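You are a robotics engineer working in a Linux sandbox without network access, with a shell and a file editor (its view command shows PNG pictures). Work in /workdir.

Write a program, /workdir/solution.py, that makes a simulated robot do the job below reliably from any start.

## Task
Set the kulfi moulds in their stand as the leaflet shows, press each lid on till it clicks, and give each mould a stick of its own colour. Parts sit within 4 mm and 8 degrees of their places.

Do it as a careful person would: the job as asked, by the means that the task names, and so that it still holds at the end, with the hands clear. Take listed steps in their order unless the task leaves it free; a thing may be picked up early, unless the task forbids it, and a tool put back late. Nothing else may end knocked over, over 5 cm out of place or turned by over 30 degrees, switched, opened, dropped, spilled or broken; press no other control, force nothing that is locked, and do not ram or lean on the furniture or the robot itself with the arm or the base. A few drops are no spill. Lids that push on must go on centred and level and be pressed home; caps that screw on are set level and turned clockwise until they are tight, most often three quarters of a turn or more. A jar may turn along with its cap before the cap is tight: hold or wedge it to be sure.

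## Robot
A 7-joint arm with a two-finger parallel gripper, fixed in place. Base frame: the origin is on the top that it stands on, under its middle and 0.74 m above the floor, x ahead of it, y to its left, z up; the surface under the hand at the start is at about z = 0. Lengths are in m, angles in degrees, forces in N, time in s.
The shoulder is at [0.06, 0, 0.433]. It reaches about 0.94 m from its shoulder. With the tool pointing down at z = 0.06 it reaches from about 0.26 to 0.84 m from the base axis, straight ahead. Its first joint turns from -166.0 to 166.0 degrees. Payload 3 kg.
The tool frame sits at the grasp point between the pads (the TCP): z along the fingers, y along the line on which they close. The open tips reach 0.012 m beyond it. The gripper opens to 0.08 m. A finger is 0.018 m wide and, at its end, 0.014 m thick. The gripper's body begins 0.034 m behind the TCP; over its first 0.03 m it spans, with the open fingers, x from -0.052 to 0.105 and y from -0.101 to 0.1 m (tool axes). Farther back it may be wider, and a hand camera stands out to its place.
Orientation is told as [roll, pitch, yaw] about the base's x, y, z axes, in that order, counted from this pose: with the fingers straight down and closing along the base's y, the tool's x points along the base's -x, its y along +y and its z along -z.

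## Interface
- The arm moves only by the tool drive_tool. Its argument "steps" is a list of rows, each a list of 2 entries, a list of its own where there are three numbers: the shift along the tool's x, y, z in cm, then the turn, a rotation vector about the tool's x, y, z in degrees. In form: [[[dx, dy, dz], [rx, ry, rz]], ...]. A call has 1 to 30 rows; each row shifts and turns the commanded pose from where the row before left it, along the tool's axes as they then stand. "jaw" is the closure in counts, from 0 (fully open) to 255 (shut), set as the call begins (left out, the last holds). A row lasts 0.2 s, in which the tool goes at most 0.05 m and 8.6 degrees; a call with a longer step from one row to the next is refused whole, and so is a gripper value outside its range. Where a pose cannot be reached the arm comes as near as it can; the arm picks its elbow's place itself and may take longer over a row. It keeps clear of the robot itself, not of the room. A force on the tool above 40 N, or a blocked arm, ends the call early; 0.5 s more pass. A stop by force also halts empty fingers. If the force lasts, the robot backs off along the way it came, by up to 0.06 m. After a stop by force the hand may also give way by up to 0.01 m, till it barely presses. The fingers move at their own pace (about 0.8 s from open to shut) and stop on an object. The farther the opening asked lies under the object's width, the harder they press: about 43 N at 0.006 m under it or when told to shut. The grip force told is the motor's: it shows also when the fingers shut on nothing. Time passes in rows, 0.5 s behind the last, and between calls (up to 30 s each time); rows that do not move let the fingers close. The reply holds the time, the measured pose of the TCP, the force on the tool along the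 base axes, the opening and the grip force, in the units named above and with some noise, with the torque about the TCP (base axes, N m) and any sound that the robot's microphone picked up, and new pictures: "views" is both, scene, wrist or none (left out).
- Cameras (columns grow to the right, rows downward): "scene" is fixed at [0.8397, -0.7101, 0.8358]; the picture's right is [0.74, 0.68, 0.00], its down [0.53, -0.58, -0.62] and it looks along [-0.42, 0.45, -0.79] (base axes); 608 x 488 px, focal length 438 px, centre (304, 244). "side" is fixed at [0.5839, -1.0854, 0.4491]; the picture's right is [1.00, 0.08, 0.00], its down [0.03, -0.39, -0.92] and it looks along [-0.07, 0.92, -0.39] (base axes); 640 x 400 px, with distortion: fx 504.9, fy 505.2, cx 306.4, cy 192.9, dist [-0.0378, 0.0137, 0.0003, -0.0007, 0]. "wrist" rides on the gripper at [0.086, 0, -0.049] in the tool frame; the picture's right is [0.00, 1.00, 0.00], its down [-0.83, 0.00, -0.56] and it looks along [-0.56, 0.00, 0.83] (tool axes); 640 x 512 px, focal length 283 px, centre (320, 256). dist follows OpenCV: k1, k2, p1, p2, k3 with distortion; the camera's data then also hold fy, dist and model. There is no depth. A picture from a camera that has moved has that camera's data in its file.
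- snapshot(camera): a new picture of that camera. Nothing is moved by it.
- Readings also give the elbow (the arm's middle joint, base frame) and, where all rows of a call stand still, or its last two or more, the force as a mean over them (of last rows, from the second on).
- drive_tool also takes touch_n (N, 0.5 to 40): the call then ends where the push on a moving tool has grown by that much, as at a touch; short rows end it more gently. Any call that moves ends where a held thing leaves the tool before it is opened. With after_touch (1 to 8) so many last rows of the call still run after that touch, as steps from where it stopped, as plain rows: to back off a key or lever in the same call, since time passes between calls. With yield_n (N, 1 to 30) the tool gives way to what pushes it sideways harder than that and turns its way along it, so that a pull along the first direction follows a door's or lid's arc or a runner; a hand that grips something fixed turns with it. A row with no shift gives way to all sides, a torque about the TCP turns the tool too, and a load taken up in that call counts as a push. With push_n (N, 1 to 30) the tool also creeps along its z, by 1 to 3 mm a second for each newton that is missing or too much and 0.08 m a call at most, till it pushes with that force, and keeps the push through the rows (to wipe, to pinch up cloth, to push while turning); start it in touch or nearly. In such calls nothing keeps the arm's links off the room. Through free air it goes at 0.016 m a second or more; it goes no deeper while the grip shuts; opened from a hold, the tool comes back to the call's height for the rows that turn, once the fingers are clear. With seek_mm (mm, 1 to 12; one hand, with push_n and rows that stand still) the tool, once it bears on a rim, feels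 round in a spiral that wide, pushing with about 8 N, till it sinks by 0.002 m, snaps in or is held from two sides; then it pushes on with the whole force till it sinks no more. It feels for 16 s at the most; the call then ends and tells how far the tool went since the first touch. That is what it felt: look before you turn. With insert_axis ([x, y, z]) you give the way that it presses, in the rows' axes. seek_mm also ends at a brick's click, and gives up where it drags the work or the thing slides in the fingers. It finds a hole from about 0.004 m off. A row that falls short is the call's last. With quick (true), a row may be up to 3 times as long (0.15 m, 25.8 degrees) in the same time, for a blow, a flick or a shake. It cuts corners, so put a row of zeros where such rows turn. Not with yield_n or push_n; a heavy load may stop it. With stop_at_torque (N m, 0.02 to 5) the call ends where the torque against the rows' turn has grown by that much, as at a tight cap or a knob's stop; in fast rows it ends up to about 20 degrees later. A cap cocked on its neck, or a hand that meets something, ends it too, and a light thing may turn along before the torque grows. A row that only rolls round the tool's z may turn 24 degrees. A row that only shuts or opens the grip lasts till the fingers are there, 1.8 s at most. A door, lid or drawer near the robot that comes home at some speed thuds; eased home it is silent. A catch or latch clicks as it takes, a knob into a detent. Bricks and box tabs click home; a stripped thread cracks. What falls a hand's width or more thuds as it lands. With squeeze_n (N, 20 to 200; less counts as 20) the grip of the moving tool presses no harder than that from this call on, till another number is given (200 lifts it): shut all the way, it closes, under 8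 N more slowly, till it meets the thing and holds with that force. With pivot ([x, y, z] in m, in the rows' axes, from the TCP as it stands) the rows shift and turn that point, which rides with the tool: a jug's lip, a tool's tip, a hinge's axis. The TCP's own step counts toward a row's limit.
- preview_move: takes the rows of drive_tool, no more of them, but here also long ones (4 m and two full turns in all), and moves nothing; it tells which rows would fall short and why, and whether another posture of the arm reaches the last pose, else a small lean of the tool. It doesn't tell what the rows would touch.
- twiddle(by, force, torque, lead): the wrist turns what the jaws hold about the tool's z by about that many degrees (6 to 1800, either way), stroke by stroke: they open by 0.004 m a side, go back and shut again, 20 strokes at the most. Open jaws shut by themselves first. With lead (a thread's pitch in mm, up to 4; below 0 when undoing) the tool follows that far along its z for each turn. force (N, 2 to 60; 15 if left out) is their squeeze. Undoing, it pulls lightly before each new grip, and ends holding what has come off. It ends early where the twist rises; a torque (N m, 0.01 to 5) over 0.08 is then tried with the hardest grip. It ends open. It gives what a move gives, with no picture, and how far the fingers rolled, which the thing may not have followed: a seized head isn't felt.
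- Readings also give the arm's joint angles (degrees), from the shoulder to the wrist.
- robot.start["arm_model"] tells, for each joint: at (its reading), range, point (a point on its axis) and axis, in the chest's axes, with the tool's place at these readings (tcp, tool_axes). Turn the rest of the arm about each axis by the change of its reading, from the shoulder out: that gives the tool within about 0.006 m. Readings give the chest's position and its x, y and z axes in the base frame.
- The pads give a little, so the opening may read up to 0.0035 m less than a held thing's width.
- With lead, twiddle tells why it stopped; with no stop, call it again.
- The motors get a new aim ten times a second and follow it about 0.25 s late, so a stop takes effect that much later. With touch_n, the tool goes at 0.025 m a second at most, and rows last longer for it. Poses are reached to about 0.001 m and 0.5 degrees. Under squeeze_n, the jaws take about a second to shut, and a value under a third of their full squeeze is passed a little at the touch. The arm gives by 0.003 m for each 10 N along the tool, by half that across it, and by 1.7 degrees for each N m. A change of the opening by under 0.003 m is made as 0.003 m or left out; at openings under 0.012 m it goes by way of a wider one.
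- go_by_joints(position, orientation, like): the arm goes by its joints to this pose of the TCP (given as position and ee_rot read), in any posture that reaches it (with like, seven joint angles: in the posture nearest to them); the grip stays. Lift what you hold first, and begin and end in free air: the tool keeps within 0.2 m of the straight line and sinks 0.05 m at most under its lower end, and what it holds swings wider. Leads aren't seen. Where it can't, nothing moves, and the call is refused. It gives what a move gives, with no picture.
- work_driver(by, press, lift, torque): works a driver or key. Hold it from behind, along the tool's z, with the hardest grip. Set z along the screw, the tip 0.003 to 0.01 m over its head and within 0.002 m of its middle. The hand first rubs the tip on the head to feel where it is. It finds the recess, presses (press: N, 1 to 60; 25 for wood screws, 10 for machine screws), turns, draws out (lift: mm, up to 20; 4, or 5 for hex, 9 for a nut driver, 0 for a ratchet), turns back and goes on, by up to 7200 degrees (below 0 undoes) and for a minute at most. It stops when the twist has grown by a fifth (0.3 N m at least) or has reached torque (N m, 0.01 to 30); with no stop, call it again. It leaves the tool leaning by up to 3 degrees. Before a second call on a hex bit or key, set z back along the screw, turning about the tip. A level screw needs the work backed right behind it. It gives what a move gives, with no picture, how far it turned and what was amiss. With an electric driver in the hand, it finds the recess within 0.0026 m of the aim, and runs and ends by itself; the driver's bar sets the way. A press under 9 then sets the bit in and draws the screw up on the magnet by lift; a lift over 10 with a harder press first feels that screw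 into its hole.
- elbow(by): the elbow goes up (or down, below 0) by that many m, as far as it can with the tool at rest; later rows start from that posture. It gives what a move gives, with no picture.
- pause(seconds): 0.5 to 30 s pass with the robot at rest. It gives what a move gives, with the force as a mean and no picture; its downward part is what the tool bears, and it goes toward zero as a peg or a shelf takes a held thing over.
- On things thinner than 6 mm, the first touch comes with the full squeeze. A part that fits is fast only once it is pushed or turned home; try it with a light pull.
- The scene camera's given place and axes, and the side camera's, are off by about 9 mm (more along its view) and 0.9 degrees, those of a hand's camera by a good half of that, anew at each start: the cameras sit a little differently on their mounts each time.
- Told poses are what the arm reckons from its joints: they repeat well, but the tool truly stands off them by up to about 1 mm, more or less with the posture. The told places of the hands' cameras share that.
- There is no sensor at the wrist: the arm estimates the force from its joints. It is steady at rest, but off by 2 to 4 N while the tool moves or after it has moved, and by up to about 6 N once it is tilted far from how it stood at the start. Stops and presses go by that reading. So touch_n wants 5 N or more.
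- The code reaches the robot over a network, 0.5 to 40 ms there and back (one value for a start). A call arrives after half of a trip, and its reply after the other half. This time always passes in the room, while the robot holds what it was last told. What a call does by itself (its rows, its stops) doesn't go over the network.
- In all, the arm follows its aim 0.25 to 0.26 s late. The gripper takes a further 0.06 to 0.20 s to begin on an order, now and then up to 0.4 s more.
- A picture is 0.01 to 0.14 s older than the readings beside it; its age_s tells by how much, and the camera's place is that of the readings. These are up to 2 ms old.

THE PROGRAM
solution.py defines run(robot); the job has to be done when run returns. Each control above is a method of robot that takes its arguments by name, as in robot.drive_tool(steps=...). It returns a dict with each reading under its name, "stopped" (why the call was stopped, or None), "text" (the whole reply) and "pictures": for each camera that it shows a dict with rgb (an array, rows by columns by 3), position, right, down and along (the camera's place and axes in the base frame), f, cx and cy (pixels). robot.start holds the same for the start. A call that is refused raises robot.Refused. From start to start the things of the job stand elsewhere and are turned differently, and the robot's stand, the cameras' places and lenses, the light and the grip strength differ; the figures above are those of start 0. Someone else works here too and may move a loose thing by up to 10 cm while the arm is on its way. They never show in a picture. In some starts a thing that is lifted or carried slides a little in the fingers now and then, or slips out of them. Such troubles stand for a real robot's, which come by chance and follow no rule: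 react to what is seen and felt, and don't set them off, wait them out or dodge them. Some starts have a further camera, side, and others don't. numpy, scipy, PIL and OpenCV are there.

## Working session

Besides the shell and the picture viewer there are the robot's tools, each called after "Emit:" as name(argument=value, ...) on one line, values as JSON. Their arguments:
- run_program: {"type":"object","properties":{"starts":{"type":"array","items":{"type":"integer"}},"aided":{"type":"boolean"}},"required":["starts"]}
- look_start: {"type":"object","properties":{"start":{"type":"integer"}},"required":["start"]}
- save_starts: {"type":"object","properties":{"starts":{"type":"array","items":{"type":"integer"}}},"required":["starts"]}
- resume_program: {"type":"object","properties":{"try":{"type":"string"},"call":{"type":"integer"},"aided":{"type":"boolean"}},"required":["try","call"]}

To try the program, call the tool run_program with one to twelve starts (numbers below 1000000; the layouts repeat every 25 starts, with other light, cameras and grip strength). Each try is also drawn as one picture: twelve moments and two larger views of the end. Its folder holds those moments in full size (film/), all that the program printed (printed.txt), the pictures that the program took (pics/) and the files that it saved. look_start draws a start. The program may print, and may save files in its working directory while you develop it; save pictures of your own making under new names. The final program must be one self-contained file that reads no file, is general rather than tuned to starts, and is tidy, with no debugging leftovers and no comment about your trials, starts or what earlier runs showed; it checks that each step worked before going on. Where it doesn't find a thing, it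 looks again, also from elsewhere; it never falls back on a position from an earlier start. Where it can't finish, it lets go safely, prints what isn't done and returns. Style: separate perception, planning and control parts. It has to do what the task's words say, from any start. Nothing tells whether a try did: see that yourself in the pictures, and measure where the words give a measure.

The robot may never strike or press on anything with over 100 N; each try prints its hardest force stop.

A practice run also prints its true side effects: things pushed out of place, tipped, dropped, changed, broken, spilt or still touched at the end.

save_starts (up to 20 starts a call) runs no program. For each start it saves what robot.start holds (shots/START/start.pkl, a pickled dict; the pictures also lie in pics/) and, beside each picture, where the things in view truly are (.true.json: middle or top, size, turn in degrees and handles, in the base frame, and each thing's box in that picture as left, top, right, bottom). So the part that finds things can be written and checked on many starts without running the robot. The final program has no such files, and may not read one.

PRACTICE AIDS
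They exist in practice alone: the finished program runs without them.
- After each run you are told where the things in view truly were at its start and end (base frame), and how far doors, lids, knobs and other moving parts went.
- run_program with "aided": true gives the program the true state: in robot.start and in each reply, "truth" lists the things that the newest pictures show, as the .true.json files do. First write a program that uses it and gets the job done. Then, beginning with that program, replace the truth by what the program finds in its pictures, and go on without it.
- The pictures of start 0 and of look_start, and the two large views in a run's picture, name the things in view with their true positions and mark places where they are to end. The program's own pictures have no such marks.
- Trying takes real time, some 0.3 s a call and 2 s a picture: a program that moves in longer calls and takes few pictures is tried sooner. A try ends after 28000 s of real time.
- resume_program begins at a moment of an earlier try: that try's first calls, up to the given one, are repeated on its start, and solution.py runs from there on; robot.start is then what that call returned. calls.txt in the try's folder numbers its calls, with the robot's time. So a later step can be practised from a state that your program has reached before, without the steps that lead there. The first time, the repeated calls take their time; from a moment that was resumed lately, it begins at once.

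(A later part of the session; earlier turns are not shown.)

```bash
cd /workdir && cat src/p1_see.py
```

```text
# ======================================================================================
# Perception: pictures and edges
# ======================================================================================

FINGER_LINK = hull_points((-0.012, 0.016, -0.040), (0.012, 0.044, -0.012), (-0.010, 0.003), (0.010, 0.020), 0.03)
PLATE = hull_points(PLATE_LOW, PLATE_HIGH, spacing=0.01)


def ramp(value, zero, one):
    return np.clip((value - zero) / (one - zero), 0.0, 1.0)


def edge_weight(length):
    return np.sqrt(np.minimum(length / 3, 1))


def small_move(values):
    """The frame for a shift and a rotation vector."""
    return Pose(np.array(values[:3], float), Rotation.from_rotvec(values[3:6], degrees=True).as_matrix())


def paint_maps(image):
    """For each colour of the kit, how well each pixel has it."""
    hue, saturation, value = cv2.split(cv2.cvtColor(image / 255, cv2.COLOR_RGB2HSV))
    lit = ramp(value, 0.04, 0.10)
    return {"pink": ramp(np.abs(wrap(hue - 345)), 32, 22) * ramp(saturation, 0.15, 0.23) * lit,
            "yellow": ramp(np.abs(wrap(hue - 46)), 15, 10) * ramp(saturation, 0.52, 0.62) * lit,
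            "green": ramp(np.abs(wrap(hue - 102)), 52, 42) * ramp(saturation, 0.20, 0.29) * lit,
            "white": ramp(saturation, 0.28, 0.18) * ramp(value, 0.15, 0.25)}


class View:
    """A picture of the wrist camera. Curves are arrays of short segments, of shape (..., count, 2, 3)."""

    def __init__(self, reading, mount_error):
        picture = reading["pictures"]["wrist"]
        self.image = cv2.GaussianBlur(picture["rgb"].astype(np.float32), (0, 0), 0.7)
        self.focal, self.centre = picture["f"], np.array([picture["cx"], picture["cy"]]) - 0.5
        self.tool = told_pose(reading)
        axes = np.array([picture["right"], picture["down"], picture["along"]], float).T
        self.told = Pose(self.tool.outward(CAMERA_PLACE), Rotation.from_matrix(axes).as_matrix())
        self.camera = self.told.then(mount_error)
        self.paint = paint_maps(self.image)
        self.grains = {}
        self.free = np.zeros(self.image.shape[:2], np.float32)
        self.free[3:-12, 3:-3] = 1
        self.cover(PLATE)
        for side in (1, -1):
            for piece in (FINGER[FINGER[:, 2] > -0.008], FINGER_LINK):
                self.cover(self.tool.outward((piece + [0.0, reading["width"] / 2, 0.0]) * [1, side, 1]))

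    def project(self, points):
        local = self.camera.inward(points)
        return local[..., :2] / np.maximum(local[..., 2:], 1e-3) * self.focal + self.centre

    def cover(self, points):
        """Leave out the pixels that a convex thing hides."""
        points = points[self.camera.inward(points)[:, 2] > 0.005]
        if len(points):
            hull = cv2.convexHull(np.round(self.project(points)).astype(np.int32))
            cv2.fillConvexPoly(self.free, hull, 0)
            cv2.polylines(self.free, [hull], True, 0, 5)

    def less(self, things):
        view = copy.copy(self)
        view.free = self.free.copy()
        for points in things:
            view.cover(points)
        return view

    def behind(self, things, place):
        """This view less what is hidden by those of the things that are nearer or higher than the place."""
        return self.less(points for points in things if points[:, 2].mean() > place[2]
                         or apart(points.mean(0), self.camera.p) < apart(place, self.camera.p) - 0.01)

    def places(self, height, step, reach):
        """The points at a height that a grid of pixels shows, as far as they are within reach."""
        rows, columns = np.mgrid[0:self.free.shape[0]:step, 0:self.free.shape[1]:step].reshape(2, -1)
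        rays = np.c_[(np.c_[columns, rows] - self.centre) / self.focal, np.ones(len(rows))] @ self.camera.R.T
        rays = rays[unit(rays)[:, 2] < (height - self.camera.p[2]) / reach]
        return self.camera.p + rays * ((height - self.camera.p[2]) / rays[:, 2:])

    @staticmethod
    def sample(layer, pixels):
        """A layer's values between its pixels, and zero outside."""
        flat = np.clip(pixels, -9, 9999).reshape(-1, 2).astype(np.float32)
        padded = np.concatenate([flat, np.zeros((1024 - len(flat) % 1024, 2), np.float32)]).reshape(-1, 1024, 2)
        values = cv2.remap(layer, padded, None, cv2.INTER_LINEAR)
        return values.reshape(-1, *layer.shape[2:])[:len(flat)].reshape(pixels.shape[:-1] + layer.shape[2:])

    def grain(self, blur):
        """For each pixel the doubled angle of the edge there, as a vector that is near 1 for a clear edge."""
        if blur not in self.grains:
            smooth = cv2.GaussianBlur(np.sqrt(self.image + 8), (0, 0), blur)
            across, down = (cv2.Sobel(smooth, -1, *order) * blur / 8 for order in ((1, 0), (0, 1)))
            xx, xy, yy = dot(across, across), dot(across, down), dot(down, down)
            self.grains[blur] = np.dstack([xx - yy, 2 * xy]) / (xx + yy + 0.12 ** 2)[..., None]
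        return self.grains[blur]

    def support(self, curves, blur=1.0, least=0.5):
        """How much of the curves' length the picture's edges bear out; at least that share has to be in sight."""
        ends = self.project(curves)
        middle, run = ends.mean(-2), ends[..., 1, :] - ends[..., 0, :]
        length = np.minimum(np.linalg.norm(run, axis=-1), 200) + 1e-9
        grain, seen = self.sample(self.grain(blur), middle), self.sample(self.free, middle)
        along = grain[..., 0] * (run[..., 1] ** 2 - run[..., 0] ** 2) - 2 * grain[..., 1] * run[..., 0] * run[..., 1]
        along /= dot(run, run) + 1e-9
        return dot(along * seen, length) / np.maximum(dot(seen, length), least * length.sum(-1))

    def in_sight(self, curves):
        return float(self.sample(self.free, self.project(curves.mean(-2))).mean())

    def nearest_edges(self, curves, reach):
        """For each segment: the clearest edge within reach across it, its normal, and its weight."""
        ends = self.project(curves)
        middle, run = ends.mean(1), ends[:, 1] - ends[:, 0]
        length = np.linalg.norm(run, axis=1) + 1e-9
        normal = run[:, ::-1] * [1, -1] / length[:, None]
        offsets = np.arange(-reach - 0.5, reach + 0.51, 0.25)
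        line = middle[:, None] + offsets[:, None] * normal[:, None]
        change = np.linalg.norm(self.sample(self.image, line + 0.75 * normal[:, None])
                                - self.sample(self.image, line - 0.75 * normal[:, None]), axis=-1)
        peak = (change[:, 1:-1] >= change[:, :-2]) & (change[:, 1:-1] >= change[:, 2:])
        merit = peak * change[:, 1:-1] * np.exp(-(offsets[1:-1] / reach) ** 2)
        best = merit.argmax(1) + 1
        strength = change[np.arange(len(best)), best] * (merit.max(1) > 0)
        weight = ramp(strength, 4, 14) * edge_weight(length) * (self.sample(self.free, middle) > 0.99)
        return middle + offsets[best][:, None] * normal, normal, weight

    def snugness(self, curves):
        """The share of the curves in sight that lies right on sharp edges; mere shading doesn't count."""
        ends = self.project(curves)
        edge, _, weight = self.nearest_edges(curves, 1.5)
        whole = edge_weight(np.linalg.norm(ends[:, 1] - ends[:, 0], axis=1)) * self.sample(self.free, ends.mean(1))
        return weight @ ramp(np.linalg.norm(edge - ends.mean(1), axis=1), 1.6, 0.6) / (whole.sum() + 1.0)


def fit_edges(views, model, guess, spread, reaches=(4.0, 2.5, 1.5)):
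    """The values, near the guess by about spread, for which model(values, view) lies on the pictures' edges."""
    guess, spread = np.array(guess, float), np.array(spread, float)
    change = np.zeros(len(guess))
    for reach in reaches:
        edges = [view.nearest_edges(model(guess + change * spread, view), reach) for view in views]
        scale = max(0.5, reach / 3)

        def misfit(trial):
            gaps = [dot(view.project(model(guess + trial * spread, view)).mean(1) - edge, normal) / scale
                    for view, (edge, normal, _) in zip(views, edges)]
            gaps, weights = np.concatenate(gaps), np.concatenate([weight for _, _, weight in edges])
            return np.concatenate([weights * np.sign(gaps) * np.sqrt(np.log1p(gaps ** 2)), trial])

        change = least_squares(misfit, change, xtol=1e-3, max_nfev=20).x
    return guess + change * spread


def peaks(places, scores, spacing, least, count):
    """The indices of the best scores whose places keep this far apart."""
    scores, chosen = scores.copy(), []
    while len(chosen) < count and len(scores) and scores.max() > least:
        chosen.append(int(scores.argmax()))
        scores[np.linalg.norm(places - places[chosen[-1]], axis=1) < spacing] = least
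    return chosen


# ======================================================================================
# Perception: the outlines of the things
# ======================================================================================

def around(radius, height, angle):
    return np.stack(np.broadcast_arrays(radius * np.cos(angle), radius * np.sin(angle), height), -1)


def segments(points):
    return np.stack([points[..., :-1, :], points[..., 1:, :]], -2)


def arc(radius, height, middle=0.0, half=np.pi, count=24):
    return segments(around(radius, height, middle + half * np.linspace(-1, 1, count + 1)))


def rectangle(low, high, height=0.0, count=12):
    corners = [(*low, height), (high[0], low[1], height), (*high, height), (low[0], high[1], height)]
    return np.concatenate([segments(np.linspace(a, b, count + 1)) for a, b in zip(corners, np.roll(corners, -1, 0))])


def facing(eye, radius, taper=0.0):
    """Toward where a round wall faces an eye, and how far to each side of that it is seen."""
    cosine = (radius + taper * eye[..., 2:]) / (np.hypot(eye[..., :1], eye[..., 1:2]) + 1e-9)
    return np.arctan2(eye[..., 1:2], eye[..., :1]), np.arccos(np.clip(cosine, -1, 1))


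def flanks(eye, radius, top, bottom, count, taper=0.0):
    """The two lines where a round wall turns out of sight; they shrink to nothing if it isn't seen."""
    bearing, half = facing(eye, radius, taper)
    heights = top + (bottom - top) * np.linspace(0, 1, count + 1) * (half > 0)
    return [segments(around(radius + taper * heights, heights, bearing + side * half)) for side in (-1, 1)]


TAPER = (MOULD_RADIUS - MOULD_FOOT_RADIUS) / MOULD_HEIGHT
BORE_RADIUS, CROWN_RADIUS, TIP_RADIUS, CHAMFER, END_WEIGHT = 0.0047, 0.0036, 0.0014, 0.0035, 3


def outline(kind, eye, whole=False):
    """A part's edges in its own frame, as seen from eye; with whole also those that a holder would hide."""
    if kind == "mould":
        bearing, half = facing(eye, MOULD_RADIUS, TAPER)
        curves = [arc(MOULD_RADIUS, 0.0, bearing + np.pi, np.pi - half),
                  arc(MOULD_RADIUS - MOULD_WALL, 0.0, bearing, 0.7 * half, 8),
                  *flanks(eye, MOULD_RADIUS, 0.0, -MOULD_HEIGHT if whole else -0.03, 16 if whole else 6, TAPER)]
        if whole:
            curves.append(arc(MOULD_FOOT_RADIUS, -MOULD_HEIGHT, bearing, half, 10))
    elif kind == "lid":
        bearing, half = facing(eye, LID_RADIUS)
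        curves = [arc(LID_RADIUS, 0.0, bearing + np.pi, np.pi - half),
                  arc(LID_RADIUS, -LID_HEIGHT, bearing, half, 16),
                  arc(BORE_RADIUS, BOSS_HEIGHT, bearing, np.pi, 10),
                  *flanks(eye, LID_RADIUS, 0.0, -LID_HEIGHT, 3)]
        if whole:
            curves += [arc(LID_RADIUS, 0.0, bearing, half, 16), arc(BOSS_RADIUS, BOSS_HEIGHT, bearing, np.pi, 14),
                       arc(BOSS_RADIUS, 0.0, bearing, half, 7)]
    else:
        bearing, half = facing(eye, HANDLE_RADIUS)
        ends = [arc(CROWN_RADIUS, 0.0, bearing + np.pi, 0.6 * (np.pi - half), 5),
                arc(HANDLE_RADIUS, -HANDLE_LENGTH, bearing, 0.8 * half, 6)]
        curves = flanks(eye, HANDLE_RADIUS, -CHAMFER - 0.001, -HANDLE_LENGTH, 10)
        if whole:
            tip, taper = STICK_LENGTH * UP, (SHAFT_RADIUS - TIP_RADIUS) / CHAMFER
            point = flanks(eye + tip, TIP_RADIUS, 0.85 * CHAMFER, 0.15 * CHAMFER, 3, taper)
            ends += 2 * [curve - tip for curve in point + [arc(TIP_RADIUS, 0.0, bearing, 1.0, 2)]]
            curves += flanks(eye, SHAFT_RADIUS, -HANDLE_LENGTH - 0.012, CHAMFER - STICK_LENGTH, 10)
        curves += END_WEIGHT * ends
    return np.concatenate(curves, -3)


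def painted_points(kind, eye):
    """Points of a part, in its own frame, that show its colour."""
    if kind == "mould":
        bearing, half = facing(eye, MOULD_RADIUS, TAPER)
        fan, depth = np.tile([-0.6, 0.0, 0.6], 3), np.repeat([-0.004, -0.014, -0.024], 3)
        return np.concatenate([around(MOULD_RADIUS + TAPER * depth, depth, bearing + half * fan),
                               around(MOULD_RADIUS - MOULD_WALL, -0.003, bearing + np.pi + fan[:3])], -2)
    bearing = facing(eye, 0.0)[0]
    if kind == "lid":
        return around(0.018, 0.0, bearing + np.linspace(0, 2 * np.pi, 10, endpoint=False))
    return around(0.0, np.linspace(-0.002, 0.006 - HANDLE_LENGTH, 6), bearing)


def outline_at(kind, frame, view, whole=False):
    return frame.outward(outline(kind, frame.inward(view.camera.p), whole))


def upright(top):
    return Pose(np.array(top, float), np.eye(3))


def hulls(parts, floor=0.0):
    """Convex sets of points that stand for the parts, from a height upward."""
    return [np.maximum(part.top + part_points(part.kind), [-np.inf, -np.inf, floor]) for part in parts]


# ======================================================================================
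# Perception: moulds, lids and sticks
# ======================================================================================

SURE, NEW, HELD = 0.42, 0.55, 0.40
SIGHT = 0.60


def paint_share(view, kind, colour, tops):
    pixels = view.project(tops[..., None, :] + painted_points(kind, view.camera.p - tops))
    seen = view.sample(view.free, pixels)
    share = dot(view.sample(view.paint[colour], pixels), seen) / np.maximum(seen.sum(-1), 0.5 * seen.shape[-1])
    if kind == "lid":
        face = np.median(view.sample(view.image, pixels).sum(-1), axis=-1)
        bore = view.project(tops + BOSS_HEIGHT * UP)
        dark = ramp(view.sample(view.image, bore).sum(-1) / (face + 1), 0.92, 0.75)
        share = share * np.maximum(dark, 0.7 - view.sample(view.free, bore))
    return share


def likeness(view, kind, colour, tops, blur=1.0, known=False):
    """How well upright parts with their tops here fit the picture, from 0 to 1; less need show of a known one."""
    curves = tops[..., None, None, :] + outline(kind, view.camera.p - tops)
    paint = 0.2 if known and kind == "mould" else 0.75
    return (np.maximum(view.support(curves, blur, 0.35 if known else 0.8), 0)
            * ramp(paint_share(view, kind, colour, tops), paint / 4, paint))


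def refine(views, kind, top, height_spread=0.0002):
    def model(values, view):
        return outline_at(kind, upright(values), view)
    return fit_edges(views, model, top, [0.01, 0.01, height_spread])


def among(view, bench, part):
    """The view less what the other parts hide of this one."""
    others = hulls(other for other in bench.loose if other is not part)
    others += hulls((other for other in bench.placed() if other is not part), STAND_TOP)
    return view.behind([points for points in others if points[:, 2].max() > part.top[2] - 0.001
                        or apart(points.mean(0), part.top) > 0.01], part.top)


def locate(views, bench, part, height_spread=0.0002, least=SURE):
    """The top of a part that the newest view shows about where it was thought to be, or None."""
    views = [among(view, bench, part) for view in views]
    shifts = np.mgrid[-6:7, -6:7, 0:1].reshape(3, -1).T * 0.001
    scores = likeness(views[-1], part.kind, part.colour, part.top + shifts, 2.0, True)
    shift = shifts[(scores - 5 * np.linalg.norm(shifts, axis=1)).argmax()]
    top = refine(views, part.kind, part.top + shift, height_spread)
    return top if likeness(views[-1], part.kind, part.colour, top, 1.5, True) > least else None


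def standing_heights(bench, kind, places):
    """How high the tops of parts are that stand at these places: on a tray or the stand's floor, or beside them."""
    on_tray = (np.abs(bench.stand.inward(places)[:, :2]) < STAND_HALF).all(1) | (len(bench.trays) < 2)
    for tray in bench.trays:
        spots = tray.inward(places)[:, :2]
        on_tray |= ((spots > TRAY_LOW) & (spots < TRAY_HIGH)).all(1)
    return HEIGHT[kind] + TRAY_FLOOR * on_tray


def find_parts(view, bench):
    """The upright parts in a view besides the known ones. What one part explains is not counted for another."""
    rest, rated, found = view.less(hulls(bench.parts())), [], []
    for kind in HEIGHT:
        places = np.concatenate([
            grid[np.abs(standing_heights(bench, kind, grid) - grid[:, 2]) < 0.001]
            for grid in (rest.places(HEIGHT[kind] + floor, 2, SIGHT) for floor in (0.0, TRAY_FLOOR))])
        for colour in ("white",) if kind == "lid" else COLOURS:
            tops = places[paint_share(rest, kind, colour, places) > 0.4]
            for index in peaks(tops, likeness(view, kind, colour, tops, 1.5), RADIUS[kind], 0.35, 10):
                top = refine([view], kind, tops[index])
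                rated.append((likeness(view, kind, colour, top), Part(kind, colour, top)))
    for score, part in sorted(rated, key=lambda entry: -entry[0]):
        own = rest.project(part.top + painted_points(part.kind, view.camera.p - part.top))
        if score > NEW and rest.sample(rest.free, own).mean() > 0.5:
            found.append(part)
            rest = rest.less(hulls([part]))
    return found


def share_in_sight(view, bench, part):
    return among(view, bench, part).in_sight(outline_at(part.kind, upright(part.top), view))


def plain_to_see(view, bench, part):
    return share_in_sight(view, bench, part) > 0.85 and np.linalg.norm(part.top - view.camera.p) < SIGHT


def take_stock(bench, view):
    """Bring the list of loose parts in line with a view."""
    for part in [part for part in bench.loose if plain_to_see(view, bench, part)]:
        top = locate([view], bench, part)
        if top is None:
            bench.loose.remove(part)
        else:
            part.top = top
    for part in find_parts(view, bench):
        if all(apart(part.top, other.top) > RADIUS[part.kind] for other in bench.parts()):
            bench.loose.append(part)


def find_trays(bench):
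    """The trays' poses, from the rows in which the loose parts stand."""
    rows = {"lid": LID_ROW, "mould": 0.0, "stick": STICK_ROW}
    places = np.array([part.top[:2] for part in bench.loose]).reshape(-1, 2)
    slots = np.array([[(k * TRAY_PITCH, rows[part.kind], 0.0) for k in (-1, 0, 1)] for part in bench.loose])

    def misfit(values):
        gaps = on_bench(values, values[2]).outward(slots)[..., :2] - places[:, None]
        return gaps[np.arange(len(gaps)), dot(gaps, gaps).argmin(1)] / 0.005

    def members(values):
        return np.exp(-dot(misfit(values), misfit(values)) / 4).sum()

    trays = []
    guesses = [(*(place - (turn("z", yaw) @ slot)[:2]), yaw) for place, own in zip(places, slots) for slot in own
               for yaw in bench.stand.yaw + np.arange(-45, 46, 3)]
    for guess in sorted(guesses, key=members, reverse=True):
        if members(guess) > 2.2 and all(apart(guess, tray.p) > 0.25 for tray in trays):
            fit = least_squares(lambda values: misfit(values).ravel(), guess, loss="arctan", x_scale=[0.005, 0.005, 2])
            trays.append(on_bench(fit.x, fit.x[2]))
    return trays


def find_held(view, hold):
    """How a part now sits in the fingers, or None. It counts as having slid only if that fits clearly better."""
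    kind = hold.part.kind

    def model(values, _):
        return outline_at(kind, view.tool.then(Hold(hold.part, values[3], values[:3]).frame), view, True)

    def rated(guess, handicap):
        values = fit_edges([view], model, guess, [0.002, 0.0002, 0.002, 1.0])
        return view.snugness(model(values, view)) - handicap, Hold(hold.part, values[3], values[:3])

    def likeliest(tilt):
        shifts = np.mgrid[-12:13, 0:1, -8:25].reshape(3, -1).T * 0.001
        frame = view.tool.then(replace(hold, lean=hold.lean + tilt).frame)
        tops = frame.inward(view.tool.outward(hold.top + shifts))
        curves = tops[:, None, None] + outline(kind, frame.inward(view.camera.p) - tops, True)
        scores = view.support(frame.outward(curves), 1.5) - 3 * np.linalg.norm(shifts, axis=1) - 0.003 * abs(tilt)
        return scores.max(), *(hold.top + shifts[scores.argmax()]), hold.lean + tilt

    fits = [rated((*hold.top, hold.lean), 0.0)]
    if fits[0][0] < (0.85 if kind == "stick" else 0.75):
        fits += [rated(guess[1:], 0.09) for guess in sorted(map(likeliest, range(-30, 31, 3)), reverse=True)[:5]]
    score, best = max(fits, key=lambda fit: fit[0])
    return best if score > HELD else None


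# ======================================================================================
# Perception: the stand and the leaflet
# ======================================================================================

def socket_ring(socket):
    """The middle, in the stand's frame, and the radius of the uppermost ring that a place shows."""
    for kind in ("lid", "mould"):
        if kind in socket.parts:
            return at_height(socket.local, socket.parts[kind].top[2]), RADIUS[kind]
    return at_height(socket.local, STAND_TOP), HOLE_RADIUS


def stand_curves(sockets):
    return np.concatenate([rectangle(-STAND_HALF, STAND_HALF, STAND_TOP)]
                          + [middle + arc(radius, 0.0, count=16) for middle, radius in map(socket_ring, sockets)])


def fit_stand(views, sockets, stand):
    curves = stand_curves(sockets)
    values = fit_edges(views, lambda values, _: on_bench(values, values[2]).outward(curves),
                       [*stand.p[:2], stand.yaw], [0.01, 0.01, 5.0])
    return on_bench(values, values[2])


def stand_view(view, bench):
    """The view less what the parts hide of the stand's top."""
    return view.behind(hulls(bench.loose), at_height(bench.stand.p, STAND_TOP)).less(hulls(bench.placed(), STAND_TOP))


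def stand_evidence(view, bench):
    """How well a view bears out the stand's edges and its places; one of these may be hidden or changed."""
    bare, scores = stand_view(view, bench), []
    for socket in bench.sockets:
        part = socket.uppermost
        if part is None:
            hole = bench.stand.outward(at_height(socket.local, STAND_TOP) + arc(HOLE_RADIUS, 0.0))
            scores.append(bare.support(hole, 1.5, 0.35))
        else:
            scores.append(likeness(among(view, bench, part), part.kind, part.colour, part.top, 2.0, True))
    edges = bare.support(bench.stand.outward(rectangle(-STAND_HALF, STAND_HALF, STAND_TOP)), 1.5, 0.5)
    return (edges + sorted(scores)[1] + np.mean(scores)) / 3


def find_stand(view, bench):
    """The stand's pose, or None: each ring in the picture is tried as each of its places."""
    curves, rings, guesses = stand_curves(bench.sockets), {}, []
    yaws = range(0, 180, 2) if bench.stand is None else bench.stand.yaw + np.arange(-60, 61, 2)
    for middle, radius in map(socket_ring, bench.sockets):
        if radius not in rings:
            places = view.places(middle[2], 2, 0.9)
            if bench.stand is not None:
                places = places[np.linalg.norm(places - bench.stand.p, axis=1) < 0.25]
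            scores = view.support(places[:, None, None] + arc(radius, 0.0, count=12), 1.5, 0.8)
            rings[radius] = places[peaks(places, scores, radius, 0.2, 40)]
        for yaw in yaws if len(rings[radius]) else ():
            origins = rings[radius] - turn("z", yaw) @ middle
            scores = view.support(origins[:, None, None] + curves @ turn("z", yaw).T, 1.5, 0.7)
            guesses += [(scores[index], *origins[index][:2], yaw) for index in peaks(origins, scores, 0.02, 0.1, 2)]
    guesses = np.reshape(guesses, (-1, 4))
    stands = [on_bench(guesses[index, 1:], guesses[index, 3])
              for index in peaks(guesses[:, 1:] * [1, 1, 0.002], guesses[:, 0], 0.01, 0.1, 4)]
    stands = [fit_stand([view], bench.sockets, stand) for stand in stands + [bench.stand] if stand is not None]
    scores = [stand_evidence(view, copy.deepcopy(bench).move_stand(stand)) for stand in stands]
    return stands[np.argmax(scores)] if stands and max(scores) > NEW else None


def confirm_stand(view, bench):
    """The stand's pose if the view shows it about where it was thought to be, or None."""
    view = stand_view(view, bench)
    empty = [Socket(socket.row, socket.column) for socket in bench.sockets]
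    stand = fit_stand([view], empty, bench.stand)
    return stand if view.support(stand.outward(stand_curves(empty)), 1.5, 0.15) > NEW else None


def calibrate(views, bench):
    """The stand's pose and the error of the camera's mount, from views of the stand from all sides."""
    curves = stand_curves(bench.sockets)

    def model(values, view):
        true_camera = view.told.then(small_move(values[3:]))
        return view.camera.outward(true_camera.inward(on_bench(values, values[2]).outward(curves)))

    seen = [(view, find_stand(view, bench)) for view in views]
    seen = [(view, pose) for view, pose in seen if pose is not None]
    if len(seen) < 3:
        raise Trouble("the stand was not seen from enough sides")
    views, spread = [view for view, _ in seen], np.array([0.05, 0.05, 20.0] + [0.005] * 3 + [0.7] * 3)
    guess = np.r_[seen[0][1].p[:2], seen[0][1].yaw, np.zeros(6)]

    def misfit(change):
        gaps = [view.project(model(guess + change * spread, view)) - view.project(pose.outward(curves))
                for view, pose in seen]
        return np.concatenate([np.ravel(gaps) / 4, change])

    guess = guess + least_squares(misfit, np.zeros(9), loss="soft_l1").x * spread
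    values = fit_edges(views, model, guess, spread, (3.0, 2.0, 1.5))
    return on_bench(values, values[2]), small_move(values[3:])


PLAN_MIDDLE, PLAN_HALF = np.array([0.1008, 0.0454, 0.0]), np.array([0.0519, 0.0345])
PLAN_SCALE, DISC_RADIUS, DOT_RADIUS = 0.488, 0.0115, 0.0018


def plan_curves(sockets):
    """The leaflet's drawing of the stand from above, in the sheet's frame."""
    return PLAN_MIDDLE + np.concatenate([rectangle(-PLAN_HALF, PLAN_HALF, count=6)]
                                        + [PLAN_SCALE * s.local + arc(DISC_RADIUS, 0.0, count=8) for s in sockets])


def sheet_curves(sockets):
    edges = rectangle((-SHEET_WIDTH / 2, 0.0), (SHEET_WIDTH / 2, SHEET_HEIGHT), count=8)
    return np.concatenate([edges[edges[:, :, 1].max(1) < SHEET_HEIGHT / 2], plan_curves(sockets)])


def find_leaflet(view, sockets, stand):
    """The pose of the leaflet if it stands behind the stand, or None."""
    curves, found = sheet_curves(sockets), []
    grid = np.mgrid[-0.2:0.2:0.005, 0.12:0.42:0.005, 0:1].reshape(3, -1).T
    origins = stand.outward(grid)
    for yaw in stand.yaw + np.arange(-39, 40, 3):
        turned = sheet_frame(on_bench((0.0, 0.0), yaw)).outward(curves)
        scores = view.support(origins[:, None, None] + turned, 2.0, 0.8)
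        found += [(scores[index], *origins[index][:2], yaw) for index in peaks(origins, scores, 0.02, 0.1, 2)]

    def model(values, _):
        return sheet_frame(on_bench(values, values[2])).outward(curves)

    fits = [fit_edges([view], model, guess[1:], [0.02, 0.02, 5.0]) for guess in sorted(found, reverse=True)[:6]]
    rated = [(view.support(model(values, view), 1.0, 0.8), *values) for values in fits]
    if not rated or max(rated)[0] < SURE:
        return None
    return on_bench(max(rated)[1:], max(rated)[3])


def read_leaflet(view, sockets, leaflet):
    """The colour that the leaflet's plan shows in each place, or None if it isn't clear."""
    curves = plan_curves(sockets)

    def sheet(values):
        return sheet_frame(leaflet).then(small_move(values))

    values = fit_edges([view], lambda values, _: sheet(values).outward(curves), np.zeros(6),
                       [0.01, 0.01, 0.005, 2.0, 2.0, 2.0], (6.0, 4.0, 2.5, 1.5))
    if view.support(sheet(values).outward(curves), 1.0, 1.0) < SURE:
        return None
    colours = []
    for socket in sockets:
        spot, paper = (view.sample(view.image, view.project(sheet(values).outward(
            PLAN_MIDDLE + PLAN_SCALE * socket.local + ring_points(radius, [0.0])))).mean(0)
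            for radius in (DOT_RADIUS / 2, 0.75 * DISC_RADIUS))
        hue, saturation, _ = cv2.cvtColor(np.float32([[spot / paper]]), cv2.COLOR_RGB2HSV)[0, 0]
        misses = [abs(wrap(hue - own)) for own in (338, 45, 125)]
        if saturation < 0.12 or min(misses) > 35:
            return None
        colours.append(COLOURS[int(np.argmin(misses))])
    return colours
```

View /workdir/view/a.png

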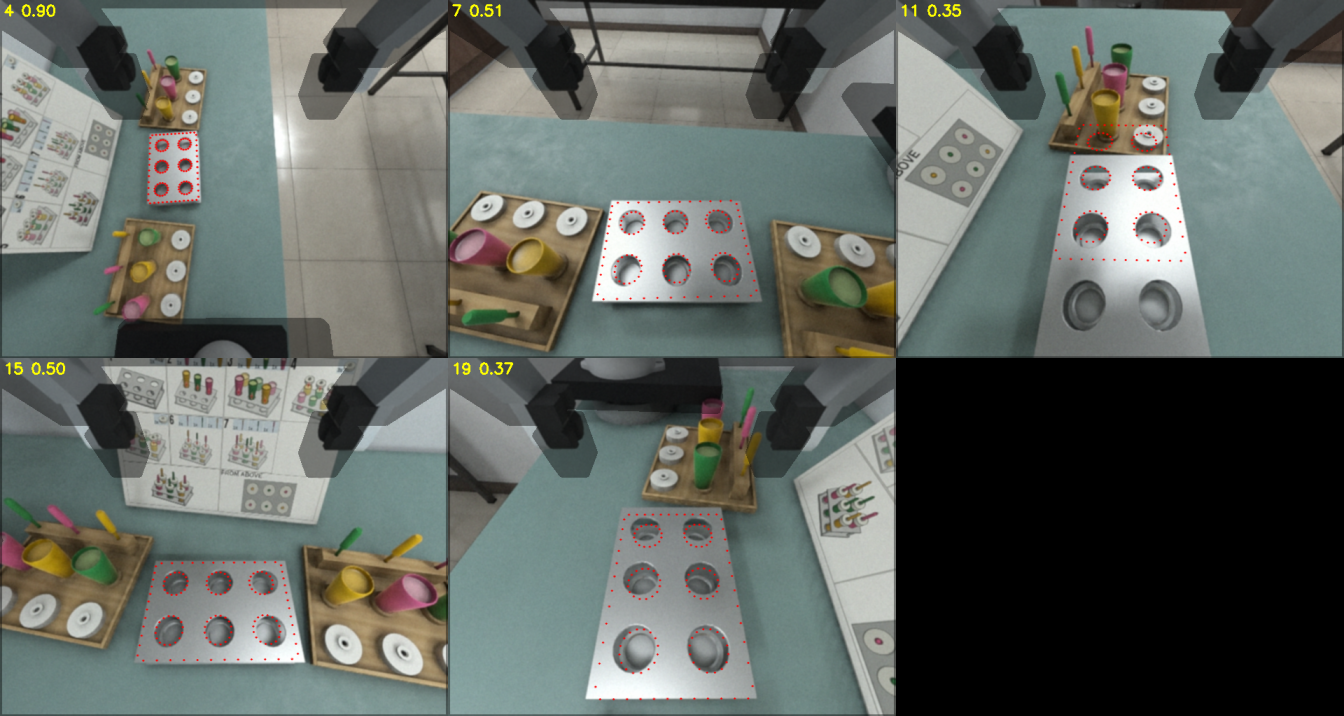

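```bash
cd /workdir && cat src/p2_plan.py src/p3_ctrl.py
```

```text
# ======================================================================================
# Planning: the arm's reach
# ======================================================================================

SHOULDER = np.array([0.06, 0.0, 0.433])
UPPER_ARM, FOREARM, CRANK, WRIST_SIDE, WRIST_LENGTH = 0.316, 0.384, 0.0825, 0.088, 0.207
JOINT_LOW = np.array([-155.0, -95.0, -155.0, 36.0, -85.0, -29.0, -202.0])
JOINT_HIGH = np.array([155.0, 96.0, 155.0, 172.0, 85.0, 170.0, 112.0])
ROLLS = np.radians(np.arange(JOINT_LOW[6], JOINT_HIGH[6], 2.0))
TRANSIT = 0.32


def slack(joints):
    return np.minimum(joints - JOINT_LOW, JOINT_HIGH - joints).min(-1)


def posture(pose, at_ease=False):
    """The joint angles with the elbow upright that reach a pose, or None; at ease they keep off the limits."""
    margin = 5.0 if at_ease else 0.0
    q7, branch = np.tile(ROLLS, 2), np.repeat([1.0, -1.0], len(ROLLS))
    along = pose.R[:, 2]
    side = np.outer(-np.cos(q7), pose.R[:, 0]) + np.outer(np.sin(q7), pose.R[:, 1])
    wrist = pose.p - WRIST_LENGTH * along - WRIST_SIDE * side - SHOULDER
    first, second = np.hypot(UPPER_ARM, CRANK), np.hypot(FOREARM, CRANK)
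    with np.errstate(invalid="ignore"):
        q4 = (np.arccos((dot(wrist, wrist) - first ** 2 - second ** 2) / (2 * first * second))
              + np.arctan(CRANK / UPPER_ARM) + np.arctan(CRANK / FOREARM))
        cos, sin = np.cos(q4)[:, None], np.sin(q4)[:, None]
        ahead = UPPER_ARM * cos + CRANK * sin + FOREARM
        aside = CRANK * cos - UPPER_ARM * sin - CRANK
        q6 = (np.arctan2(dot(side, wrist), wrist @ along)
              + branch * np.arccos(ahead[:, 0] / np.hypot(dot(side, wrist), wrist @ along)))
    forearm = np.outer(np.cos(q6), along) + np.sin(q6)[:, None] * side
    across = (wrist - ahead * forearm) / aside
    upper, crank = cos * forearm - sin * across, sin * forearm + cos * across
    elbow_axis, wrist_axis = np.cross(forearm, across), np.cross(side, along)
    q5 = np.arctan2(dot(np.cross(forearm, elbow_axis), wrist_axis), dot(elbow_axis, wrist_axis))
    sign = np.where(dot(upper[:, :2], crank[:, :2]) * upper[:, 2] < 0, -1.0, 1.0)
    q2 = sign * np.arccos(np.clip(upper[:, 2], -1, 1))
    q1 = np.arctan2(sign * upper[:, 1], sign * upper[:, 0])
    level = np.c_[np.cos(q2) * np.cos(q1), np.cos(q2) * np.sin(q1), -np.sin(q2)]
    q3 = np.arctan2(dot(np.cross(upper, level), crank), dot(level, crank))
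    joints = np.degrees(np.c_[q1, q2, q3, q4, q5, q6, q7])
    usable = (slack(joints) >= margin) & (np.abs(elbow_axis[:, 2]) < 0.1) & (np.cross(wrist, elbow_axis)[:, 2] > 0)
    if not usable.any():
        return None
    cost = np.abs(elbow_axis[:, 2]) + np.abs(q5) / 20 + np.abs(q3) / 20
    return joints[np.where(usable, cost, np.inf).argmin()]


def staging(pose):
    """A pose above this one, at the transit height if may be, where a swing by the joints can begin or end."""
    outward = turn("z", azimuth(pose.p - SHOULDER))[:, 0]
    stops = [pose.shifted(height * UP + out * outward) for height in np.linspace(max(0.0, TRANSIT - pose.p[2]), 0.0, 6)
             for out in (0.0, 0.03, -0.03, 0.06, 0.09, -0.06, 0.12, 0.15)]
    return next((stop for at_ease in (True, False) for stop in stops if posture(stop, at_ease) is not None), None)


# ======================================================================================
# Planning: keeping clear
# ======================================================================================

@dataclass
class Solid:
    """A block about a frame's origin, or an upright cylinder."""
    frame: Pose
    half: np.ndarray
    cylinder: bool = False

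    @property
    def summit(self):
        return self.frame.p[2] + np.abs(self.frame.R[2]) @ self.half

    def distance(self, points):
        local = np.abs(self.frame.inward(points))
        if self.cylinder:
            excess = np.stack([np.hypot(local[..., 0], local[..., 1]), local[..., 2]], -1) - self.half[1:]
        else:
            excess = local - self.half
        return np.linalg.norm(np.maximum(excess, 0), axis=-1) + np.minimum(excess.max(-1), 0)


def block(frame, low, high):
    return Solid(Pose(frame.outward(np.add(low, high) / 2), frame.R), np.subtract(high, low) / 2)


def post(top, radius, height):
    return Solid(Pose(top - height / 2 * UP, np.eye(3)), np.array([radius, radius, height / 2]), True)


def obstacles(bench, without=()):
    base = on_bench((0.0, 0.0), 0.0)
    solids = [block(base, (-2, -2, -0.1), (2, 2, 0.0)),
              block(base, PLATE_LOW, PLATE_HIGH),
              post(at_height(SHOULDER, 0.5), 0.075, 0.5),
              block(bench.stand, (*-STAND_HALF, 0.0), (*STAND_HALF, STAND_TOP))]
    if bench.leaflet is not None:
        half = SHEET_WIDTH / 2 + 0.01
        solids.append(block(sheet_frame(bench.leaflet), (-half, 0, -0.03), (half, SHEET_HEIGHT + 0.01, 0.012)))
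    for tray in bench.trays:
        (left, front), (right, back) = TRAY_LOW, TRAY_HIGH
        solids += [block(tray, (left, front, 0.0), (right, back, TRAY_FLOOR)),
                   block(tray, (left, front, 0.0), (right, front + TRAY_WALL, TRAY_RIM)),
                   block(tray, (left, back - TRAY_WALL, 0.0), (right, back, TRAY_RIM)),
                   block(tray, (left, front, 0.0), (left + TRAY_WALL, back, TRAY_RIM)),
                   block(tray, (right - TRAY_WALL, front, 0.0), (right, back, TRAY_RIM)),
                   block(tray, (-0.101, STICK_ROW - 0.013, 0.0), (0.101, STICK_ROW + 0.013, TRAY_BAR))]
        solids += [post(tray.outward([k * TRAY_PITCH, 0, TRAY_RIM]), 0.02, TRAY_RIM) for k in (-1, 0, 1)]
    for part in bench.parts():
        if part not in without:
            solids.append(post(part.top, RADIUS[part.kind], HEIGHT[part.kind]))
            if part.kind == "lid":
                solids.append(post(part.top + BOSS_HEIGHT * UP, BOSS_RADIUS, BOSS_HEIGHT))
    return solids


def clearance(solids, poses, points, enough=0.012):
    """The least gap between the solids and the tool's points at these poses, up to enough."""
    middle = (points.min(0) + points.max(0)) / 2
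    size = np.linalg.norm(points - middle, axis=1).max()
    gap = enough
    for pose in poses:
        placed, centre = pose.outward(points), pose.outward(middle)
        lowest = placed[:, 2].min()
        for solid in solids:
            summit = solid.summit
            if summit + gap > lowest and solid.distance(centre) < size + gap:
                gap = min(gap, solid.distance(placed[placed[:, 2] < summit + gap]).min())
    return gap


def between(start, end, spacing=0.02, turning=10.0):
    """Poses on the straight way from one pose to the next, the last included."""
    swing = Rotation.from_matrix(end.R @ start.R.T).as_rotvec()
    count = int(max(1, np.ceil(np.linalg.norm(end.p - start.p) / spacing),
                    np.ceil(np.degrees(np.linalg.norm(swing)) / turning)))
    return [Pose(start.p + share * (end.p - start.p), Rotation.from_rotvec(share * swing).as_matrix() @ start.R)
            for share in np.arange(1, count + 1) / count]


# ======================================================================================
# Planning: grasps and ways
# ======================================================================================

OPENING = {"mould": 0.056, "lid": 0.056, "stick": 0.030}
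LIFT = {"mould": 0.025, "lid": 0.025, "stick": 0.046}
CRUISE = {"mould": 0.205, "lid": 0.160, "stick": 0.250}
LID_GRIP_DEPTH = 0.0075


@dataclass
class Grasp:
    """A way to take a part: down from entry by hover to grip, and back the same way."""
    heading: float
    lean: float
    entry: Pose
    hover: Pose
    grip: Pose
    merit: float = 0.0

    def shifted(self, shift):
        return replace(self, entry=self.entry.shifted(at_height(shift, 0.0)), hover=self.hover.shifted(shift),
                       grip=self.grip.shifted(shift))


def grip_pose(part, heading, lean):
    axes = tool_axes(heading, lean)
    if part.kind != "lid":
        depth = 0.005 if part.kind == "mould" else 0.015
        return Pose(part.top - depth * UP - axes @ [0.0, 0.0, 0.0035], axes)
    # A lid is low: the fingers' lowest corner goes to its middle, and may come to rest on the tray's rim.
    corner = np.array([FINGER_HALF_WIDTH * np.sign(lean), 0.0, FINGER_TIP])
    middle = corner * [0.85 * min(1.0, abs(lean) / 20.0), 1.0, 1.0]
    low = part.top[2] - LID_GRIP_DEPTH
    return Pose(at_height(part.top - axes @ middle, low - (axes @ corner)[2]), axes)


def room_to_grip(part, solids, grip, hover):
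    """The least gap round the open hand; the fingers, whose places are better known, are allowed nearer."""
    tall = [solid for solid in solids if solid.summit > TRAY_RIM + 1e-4]
    return min(clearance(solids, [grip, hover], HAND_BODY),
               clearance(tall, [grip], finger_points(OPENING[part.kind])) + 0.004)


def rate_grasp(part, solids, heading, lean):
    """The best grasp with this heading and lean, or None."""
    grip = grip_pose(part, heading, lean)
    hover = grip.raised(LIFT[part.kind])
    if posture(grip) is None or posture(hover) is None:
        return None
    gap = room_to_grip(part, solids, grip, hover)
    if gap < 0.002:
        return None
    sight_line = np.linspace(CAMERA_PLACE, hover.inward(part.top), 20)
    blind = clearance([block(upright(np.zeros(3)), PLATE_LOW, PLATE_HIGH)], [hover], sight_line) < 0.003
    held = grip.inward(part.top + part_points(part.kind))
    everything = np.concatenate([HAND_BODY, finger_points(OPENING[part.kind]), held])
    outward = azimuth(part.top - SHOULDER)
    for out, swerve in ((0, 0), (0.04, 0), (0.08, 0), (0.08, 40), (0.08, -40), (0.13, 0), (0.13, 40), (0.13, -40)):
        entry = Pose(at_height(grip.p, CRUISE[part.kind]) + turn("z", outward + swerve)[:, 0] * out, grip.R)
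        way = between(hover, entry)
        if all(posture(pose) is not None for pose in way[::-2]):
            way_gap = clearance(solids, way, everything)
            if way_gap > min(gap, 0.007) - 0.001:
                return Grasp(heading, lean, entry, hover, grip, min(gap, way_gap) - 0.01 * out - 0.004 * blind)
    return None


def plan_grasps(bench, part):
    """Grasps of a loose part, the best first: roomy, upright and with the wrist far from its stops."""
    solids = obstacles(bench, [part])
    outward = azimuth(part.top - SHOULDER)
    found = []
    for tilt in range(0, 50, 4):
        if found and max(grasp.merit for grasp in found) > 0.012 - 0.0003 * tilt - 0.002:
            break
        for lean in {tilt, -tilt}:
            for offset in range(-120, 220, 10):
                grasp = rate_grasp(part, solids, outward + offset, lean)
                if grasp:
                    grasp.merit -= 0.0003 * tilt + 0.00001 * abs(offset - 20)
                    found.append(grasp)
    return sorted(found, key=lambda grasp: -grasp.merit)


def carry_way(start, start_heading, end, end_heading):
    """A straight way that turns about the vertical from one heading to the other, however far that is."""
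    count = int(np.ceil(max(1e-3, abs(end_heading - start_heading)) / 60))
    swing = end_heading - start_heading
    rest = Rotation.from_matrix(turn("z", -swing) @ end.R @ start.R.T).as_rotvec()
    return [Pose(start.p + share * (end.p - start.p),
                 turn("z", share * swing) @ Rotation.from_rotvec(share * rest).as_matrix() @ start.R)
            for share in np.arange(1, count + 1) / count]


def lookout(hold, top, heading):
    """The pose over a place from which the camera sees it past the held part."""
    seat = hold.tool_pose(top, heading)
    ahead = turn("z", heading)[:, 0] * 0.0015 * max(0.0, -hold.lean)
    return Pose(at_height(seat.p + ahead, CRUISE[hold.part.kind]), seat.R)


def plan_placings(bench, hold, top, start, start_heading, without=()):
    """Headings with which a held part can be carried from start and set with its top here, the best first."""
    kind = hold.part.kind
    solids = obstacles(bench, [hold.part, *without])
    hand = np.concatenate([HAND_BODY, finger_points(OPENING[kind])])
    laden = np.concatenate([hand, hold.frame.outward(part_points(kind))])
    outward = azimuth(top - SHOULDER)
    rated = []
    for offset in range(-120, 220, 10):
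        heading = outward + offset
        seat, over = hold.tool_pose(top, heading), lookout(hold, top, heading)
        gap = clearance(solids, [seat, seat.raised(0.02), over], hand)
        if gap < 0.002:
            continue
        stops = [start] + carry_way(start, start_heading, over, heading)
        way = [pose for a, b in zip(stops, stops[1:]) for pose in between(a, b, 0.05, 30.0)]
        joints = [posture(pose) for pose in way + [seat]]
        if all(q is not None for q in joints) and clearance(solids, way, laden) > 0.005:
            strain = 0.00004 * abs(joints[-1][4]) + 0.0005 * max(0.0, 10.0 - slack(joints[-1]))
            rated.append((gap - 0.00002 * abs(heading - start_heading) - strain, heading))
    return [heading for _, heading in sorted(rated, reverse=True)]


def seat_of(bench, socket, kind):
    """Where the top of a part is when it is home in this place."""
    if kind == "mould":
        return bench.stand.outward(at_height(socket.local, STAND_FLOOR + MOULD_HEIGHT))
    if kind == "lid":
        return socket.parts["mould"].top + LID_ROOF * UP
    return socket.parts["lid"].top + (BOSS_HEIGHT + HANDLE_LENGTH) * UP


def next_sockets(bench):
    """The kind of part that is due and the places that wait for it, in the leaflet's order."""
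    for kind in HEIGHT:
        for row in (0, 1):
            waiting = [socket for socket in bench.sockets if socket.row == row and kind not in socket.parts]
            if waiting:
                return kind, waiting
    return None, []


def suits(part, socket):
    return part.kind == "lid" or part.colour == socket.colour


def plan_moves(bench, part, socket):
    """Grasps of a part from which it can be set in a place; headings tried in vain are left out."""
    top, solids = seat_of(bench, socket, part.kind), obstacles(bench)
    hand = np.concatenate([HAND_BODY, finger_points(FULL_OPENING)])
    grasps = [grasp for grasp in plan_grasps(bench, part)
              if all(abs(grasp.heading - tried.heading) > 15 for tried in part.attempts[1:])]
    for grasp in grasps[:16]:
        hold, high = Hold(part, grasp.lean, grasp.grip.inward(part.top)), staging(grasp.entry)
        if (high is not None and clearance(solids, between(high, grasp.entry), hand) > 0.004
                and plan_placings(bench, hold, top, grasp.entry, grasp.heading, socket.parts.values())):
            yield grasp


# ======================================================================================
# Planning: where to look from
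# ======================================================================================

OVERVIEWS = [Pose(turn("z", bearing) @ [0.40, 0.0, 0.52], tool_axes(bearing, -18.0))
             for bearing in (0, 35, -35, 80, -80, 125, -125)]


def plan_views(bench, target, distance, wish, hold=None):
    """Headings and poses, the nearest to the wish first, from which the camera sees a target past the hand."""
    solids, outward = obstacles(bench), azimuth(target - SHOULDER)
    points, leans, gaze = np.concatenate([HAND_BODY, finger_points(FULL_OPENING)]), (0, -15, 15, -30, 30), -20
    if hold is not None:
        points, leans, gaze = np.concatenate([points, hold.frame.outward(part_points(hold.part.kind))]), [hold.lean], -10
    choices = [(outward + offset, lean) for offset in range(-110, 210, 10) for lean in leans]
    for heading, lean in sorted(choices, key=lambda choice: abs(wrap(choice[0] - wish)) + 3 * abs(choice[1])):
        axes = tool_axes(heading, lean)
        pose = Pose(target - axes @ (CAMERA_PLACE + turn("y", gaze) @ UP * distance), axes)
        if posture(pose, True) is not None and clearance(solids, [pose, pose.raised(0.05)], points, 0.03) > 0.025:
            yield heading, pose


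def plan_thumb(bench, socket):
    """The pose in which the shut fingers' tips rest on the boss of a place's lid, or None."""
    lid = socket.parts["lid"]
    solids, outward = obstacles(bench, socket.parts.values()), azimuth(lid.top - SHOULDER)
    for offset in (40, 0, 80, -40, 120):
        pose = Pose(lid.top + (BOSS_HEIGHT + FINGER_TIP) * UP, tool_axes(outward + offset))
        if posture(pose) is not None and clearance(solids, [pose], HAND_BODY) > 0.008:
            return pose
    return None


# ======================================================================================
# Control
# ======================================================================================

STILL = [[0.0, 0.0, 0.0], [0.0, 0.0, 0.0]]


def jaw_counts(opening):
    return int(round(255 * (1 - np.clip(opening / FULL_OPENING, 0, 1))))


def angle_between(a, b):
    return float(np.degrees(Rotation.from_matrix(a.R.T @ b.R).magnitude()))


class Arm:
    """Moves the tool to poses in the base frame, and keeps track of the commanded pose."""

    def __init__(self, robot):
        self.robot = robot
        self.reading = robot.start
        self.aim = self.pose
        self.clicks = 0

    @property
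    def pose(self):
        return told_pose(self.reading)

    @property
    def width(self):
        return self.reading["width"]

    @property
    def heading(self):
        """The tool's heading, counted on past a half turn as the wrist is wound."""
        joints = self.reading["joint angles"]
        wound = joints[0] + joints[2] - joints[6]
        return wound + wrap(azimuth(self.aim.R[:, 1]) - 90 - wound)

    def rows(self, way, step, turning):
        rows, at = [], self.aim
        for goal, length in zip(way, np.broadcast_to(step, len(way))):
            for pose in between(at, goal, length, turning):
                swing = Rotation.from_matrix(at.R.T @ pose.R).as_rotvec(degrees=True)
                rows.append(([(100 * at.inward(pose.p)).tolist(), swing.tolist()], pose))
                at = pose
        return rows

    def note(self, reading, aim):
        """Take in a reply; tell whether the tool came to its aim."""
        self.reading = reading
        self.clicks += any(line.startswith("heard") and ("snap" in line or "click" in line)
                           for line in reading["text"].splitlines())
        arrived = (not reading["stopped"] and np.linalg.norm(self.pose.p - aim.p) < 0.004
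                   and angle_between(self.pose, aim) < 2.0)
        self.aim = aim if arrived else self.pose
        return arrived

    def drive(self, way, step=0.035, turning=8.0, **options):
        """Go through these poses, in one length of step or one for each; tell whether the last was reached."""
        rows = self.rows(way, step, turning)
        for first in range(0, len(rows), 30):
            batch = rows[first:first + 30]
            if not self.note(self.robot.drive_tool(steps=[row for row, _ in batch], **options), batch[-1][1]):
                return False
        return True

    def move(self, way, **options):
        """Go through these poses, making up once for an aim that had drifted."""
        if not self.drive(way, **options):
            near = not self.reading["stopped"] and np.linalg.norm(self.pose.p - way[-1].p) < 0.03
            if not (near and self.drive(way[-1:], **dict(options, step=0.012))):
                raise Trouble(f"a move fell short: {self.reading['stopped'] or 'out of reach'}")

    def descend(self, pose, touch, slow):
        """Go down to a pose, the last stretch slowly, or till a touch; tell how far above it the tool stopped."""
        way, steps = [pose.raised(slow), pose], [0.005, 0.0015]
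        first = 0 if self.aim.p[2] > way[0].p[2] else 1
        if not self.drive(way[first:], step=steps[first:], touch_n=touch):
            self.aim = Pose(at_height(pose.p, self.pose.p[2]), pose.R)
        return self.pose.p[2] - pose.p[2]

    def can_drive(self, way):
        reply = self.robot.preview_move(steps=[row for row, _ in self.rows(way, 1.0, 90.0)])
        return "would fall short" not in reply

    def rise(self, height):
        """Go straight up, as near to this height as the arm gets."""
        if self.aim.p[2] < height - 0.005:
            self.drive([Pose(at_height(self.aim.p, height), self.aim.R)])
            if self.reading["stopped"]:
                raise Trouble(f"the hand could not rise: {self.reading['stopped']}")

    def fly_to(self, pose):
        """With an empty hand: up, over by the joints into the posture with the elbow upright, and down."""
        start, end = staging(self.aim), staging(pose)
        if end is None:
            raise Trouble("a pose is out of reach")
        if start is None:
            self.rise(TRANSIT)
        elif np.linalg.norm(start.p - self.aim.p) > 0.005:
            self.move([start])
        angles = Rotation.from_matrix(end.R @ TOOL_DOWN).as_euler("xyz", degrees=True)
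        try:
            reply = self.robot.go_by_joints(position=end.p.tolist(), orientation=angles.tolist(),
                                            like=posture(end).tolist())
        except self.robot.Refused as refusal:
            raise Trouble(f"a swing was refused: {refusal}") from refusal
        if not self.note(reply, end):
            raise Trouble(f"a swing fell short: {reply['stopped']}")
        if np.linalg.norm(end.p - pose.p) > 0.001:
            self.move([pose])

    def set_jaws(self, opening, **options):
        self.note(self.robot.drive_tool(steps=[STILL], jaw=jaw_counts(opening), **options), self.aim)

    def press(self, force, rows, **options):
        """Push straight down with this force."""
        reply = self.robot.drive_tool(steps=[STILL] * rows, push_n=force,
                                      insert_axis=(self.aim.R.T @ -UP).tolist(), **options)
        self.note(reply, told_pose(reply))

    def picture(self):
        """A reading with a picture of the wrist camera, taken at rest."""
        self.note(self.robot.drive_tool(steps=[STILL], views="wrist"), self.aim)
        return self.reading
```

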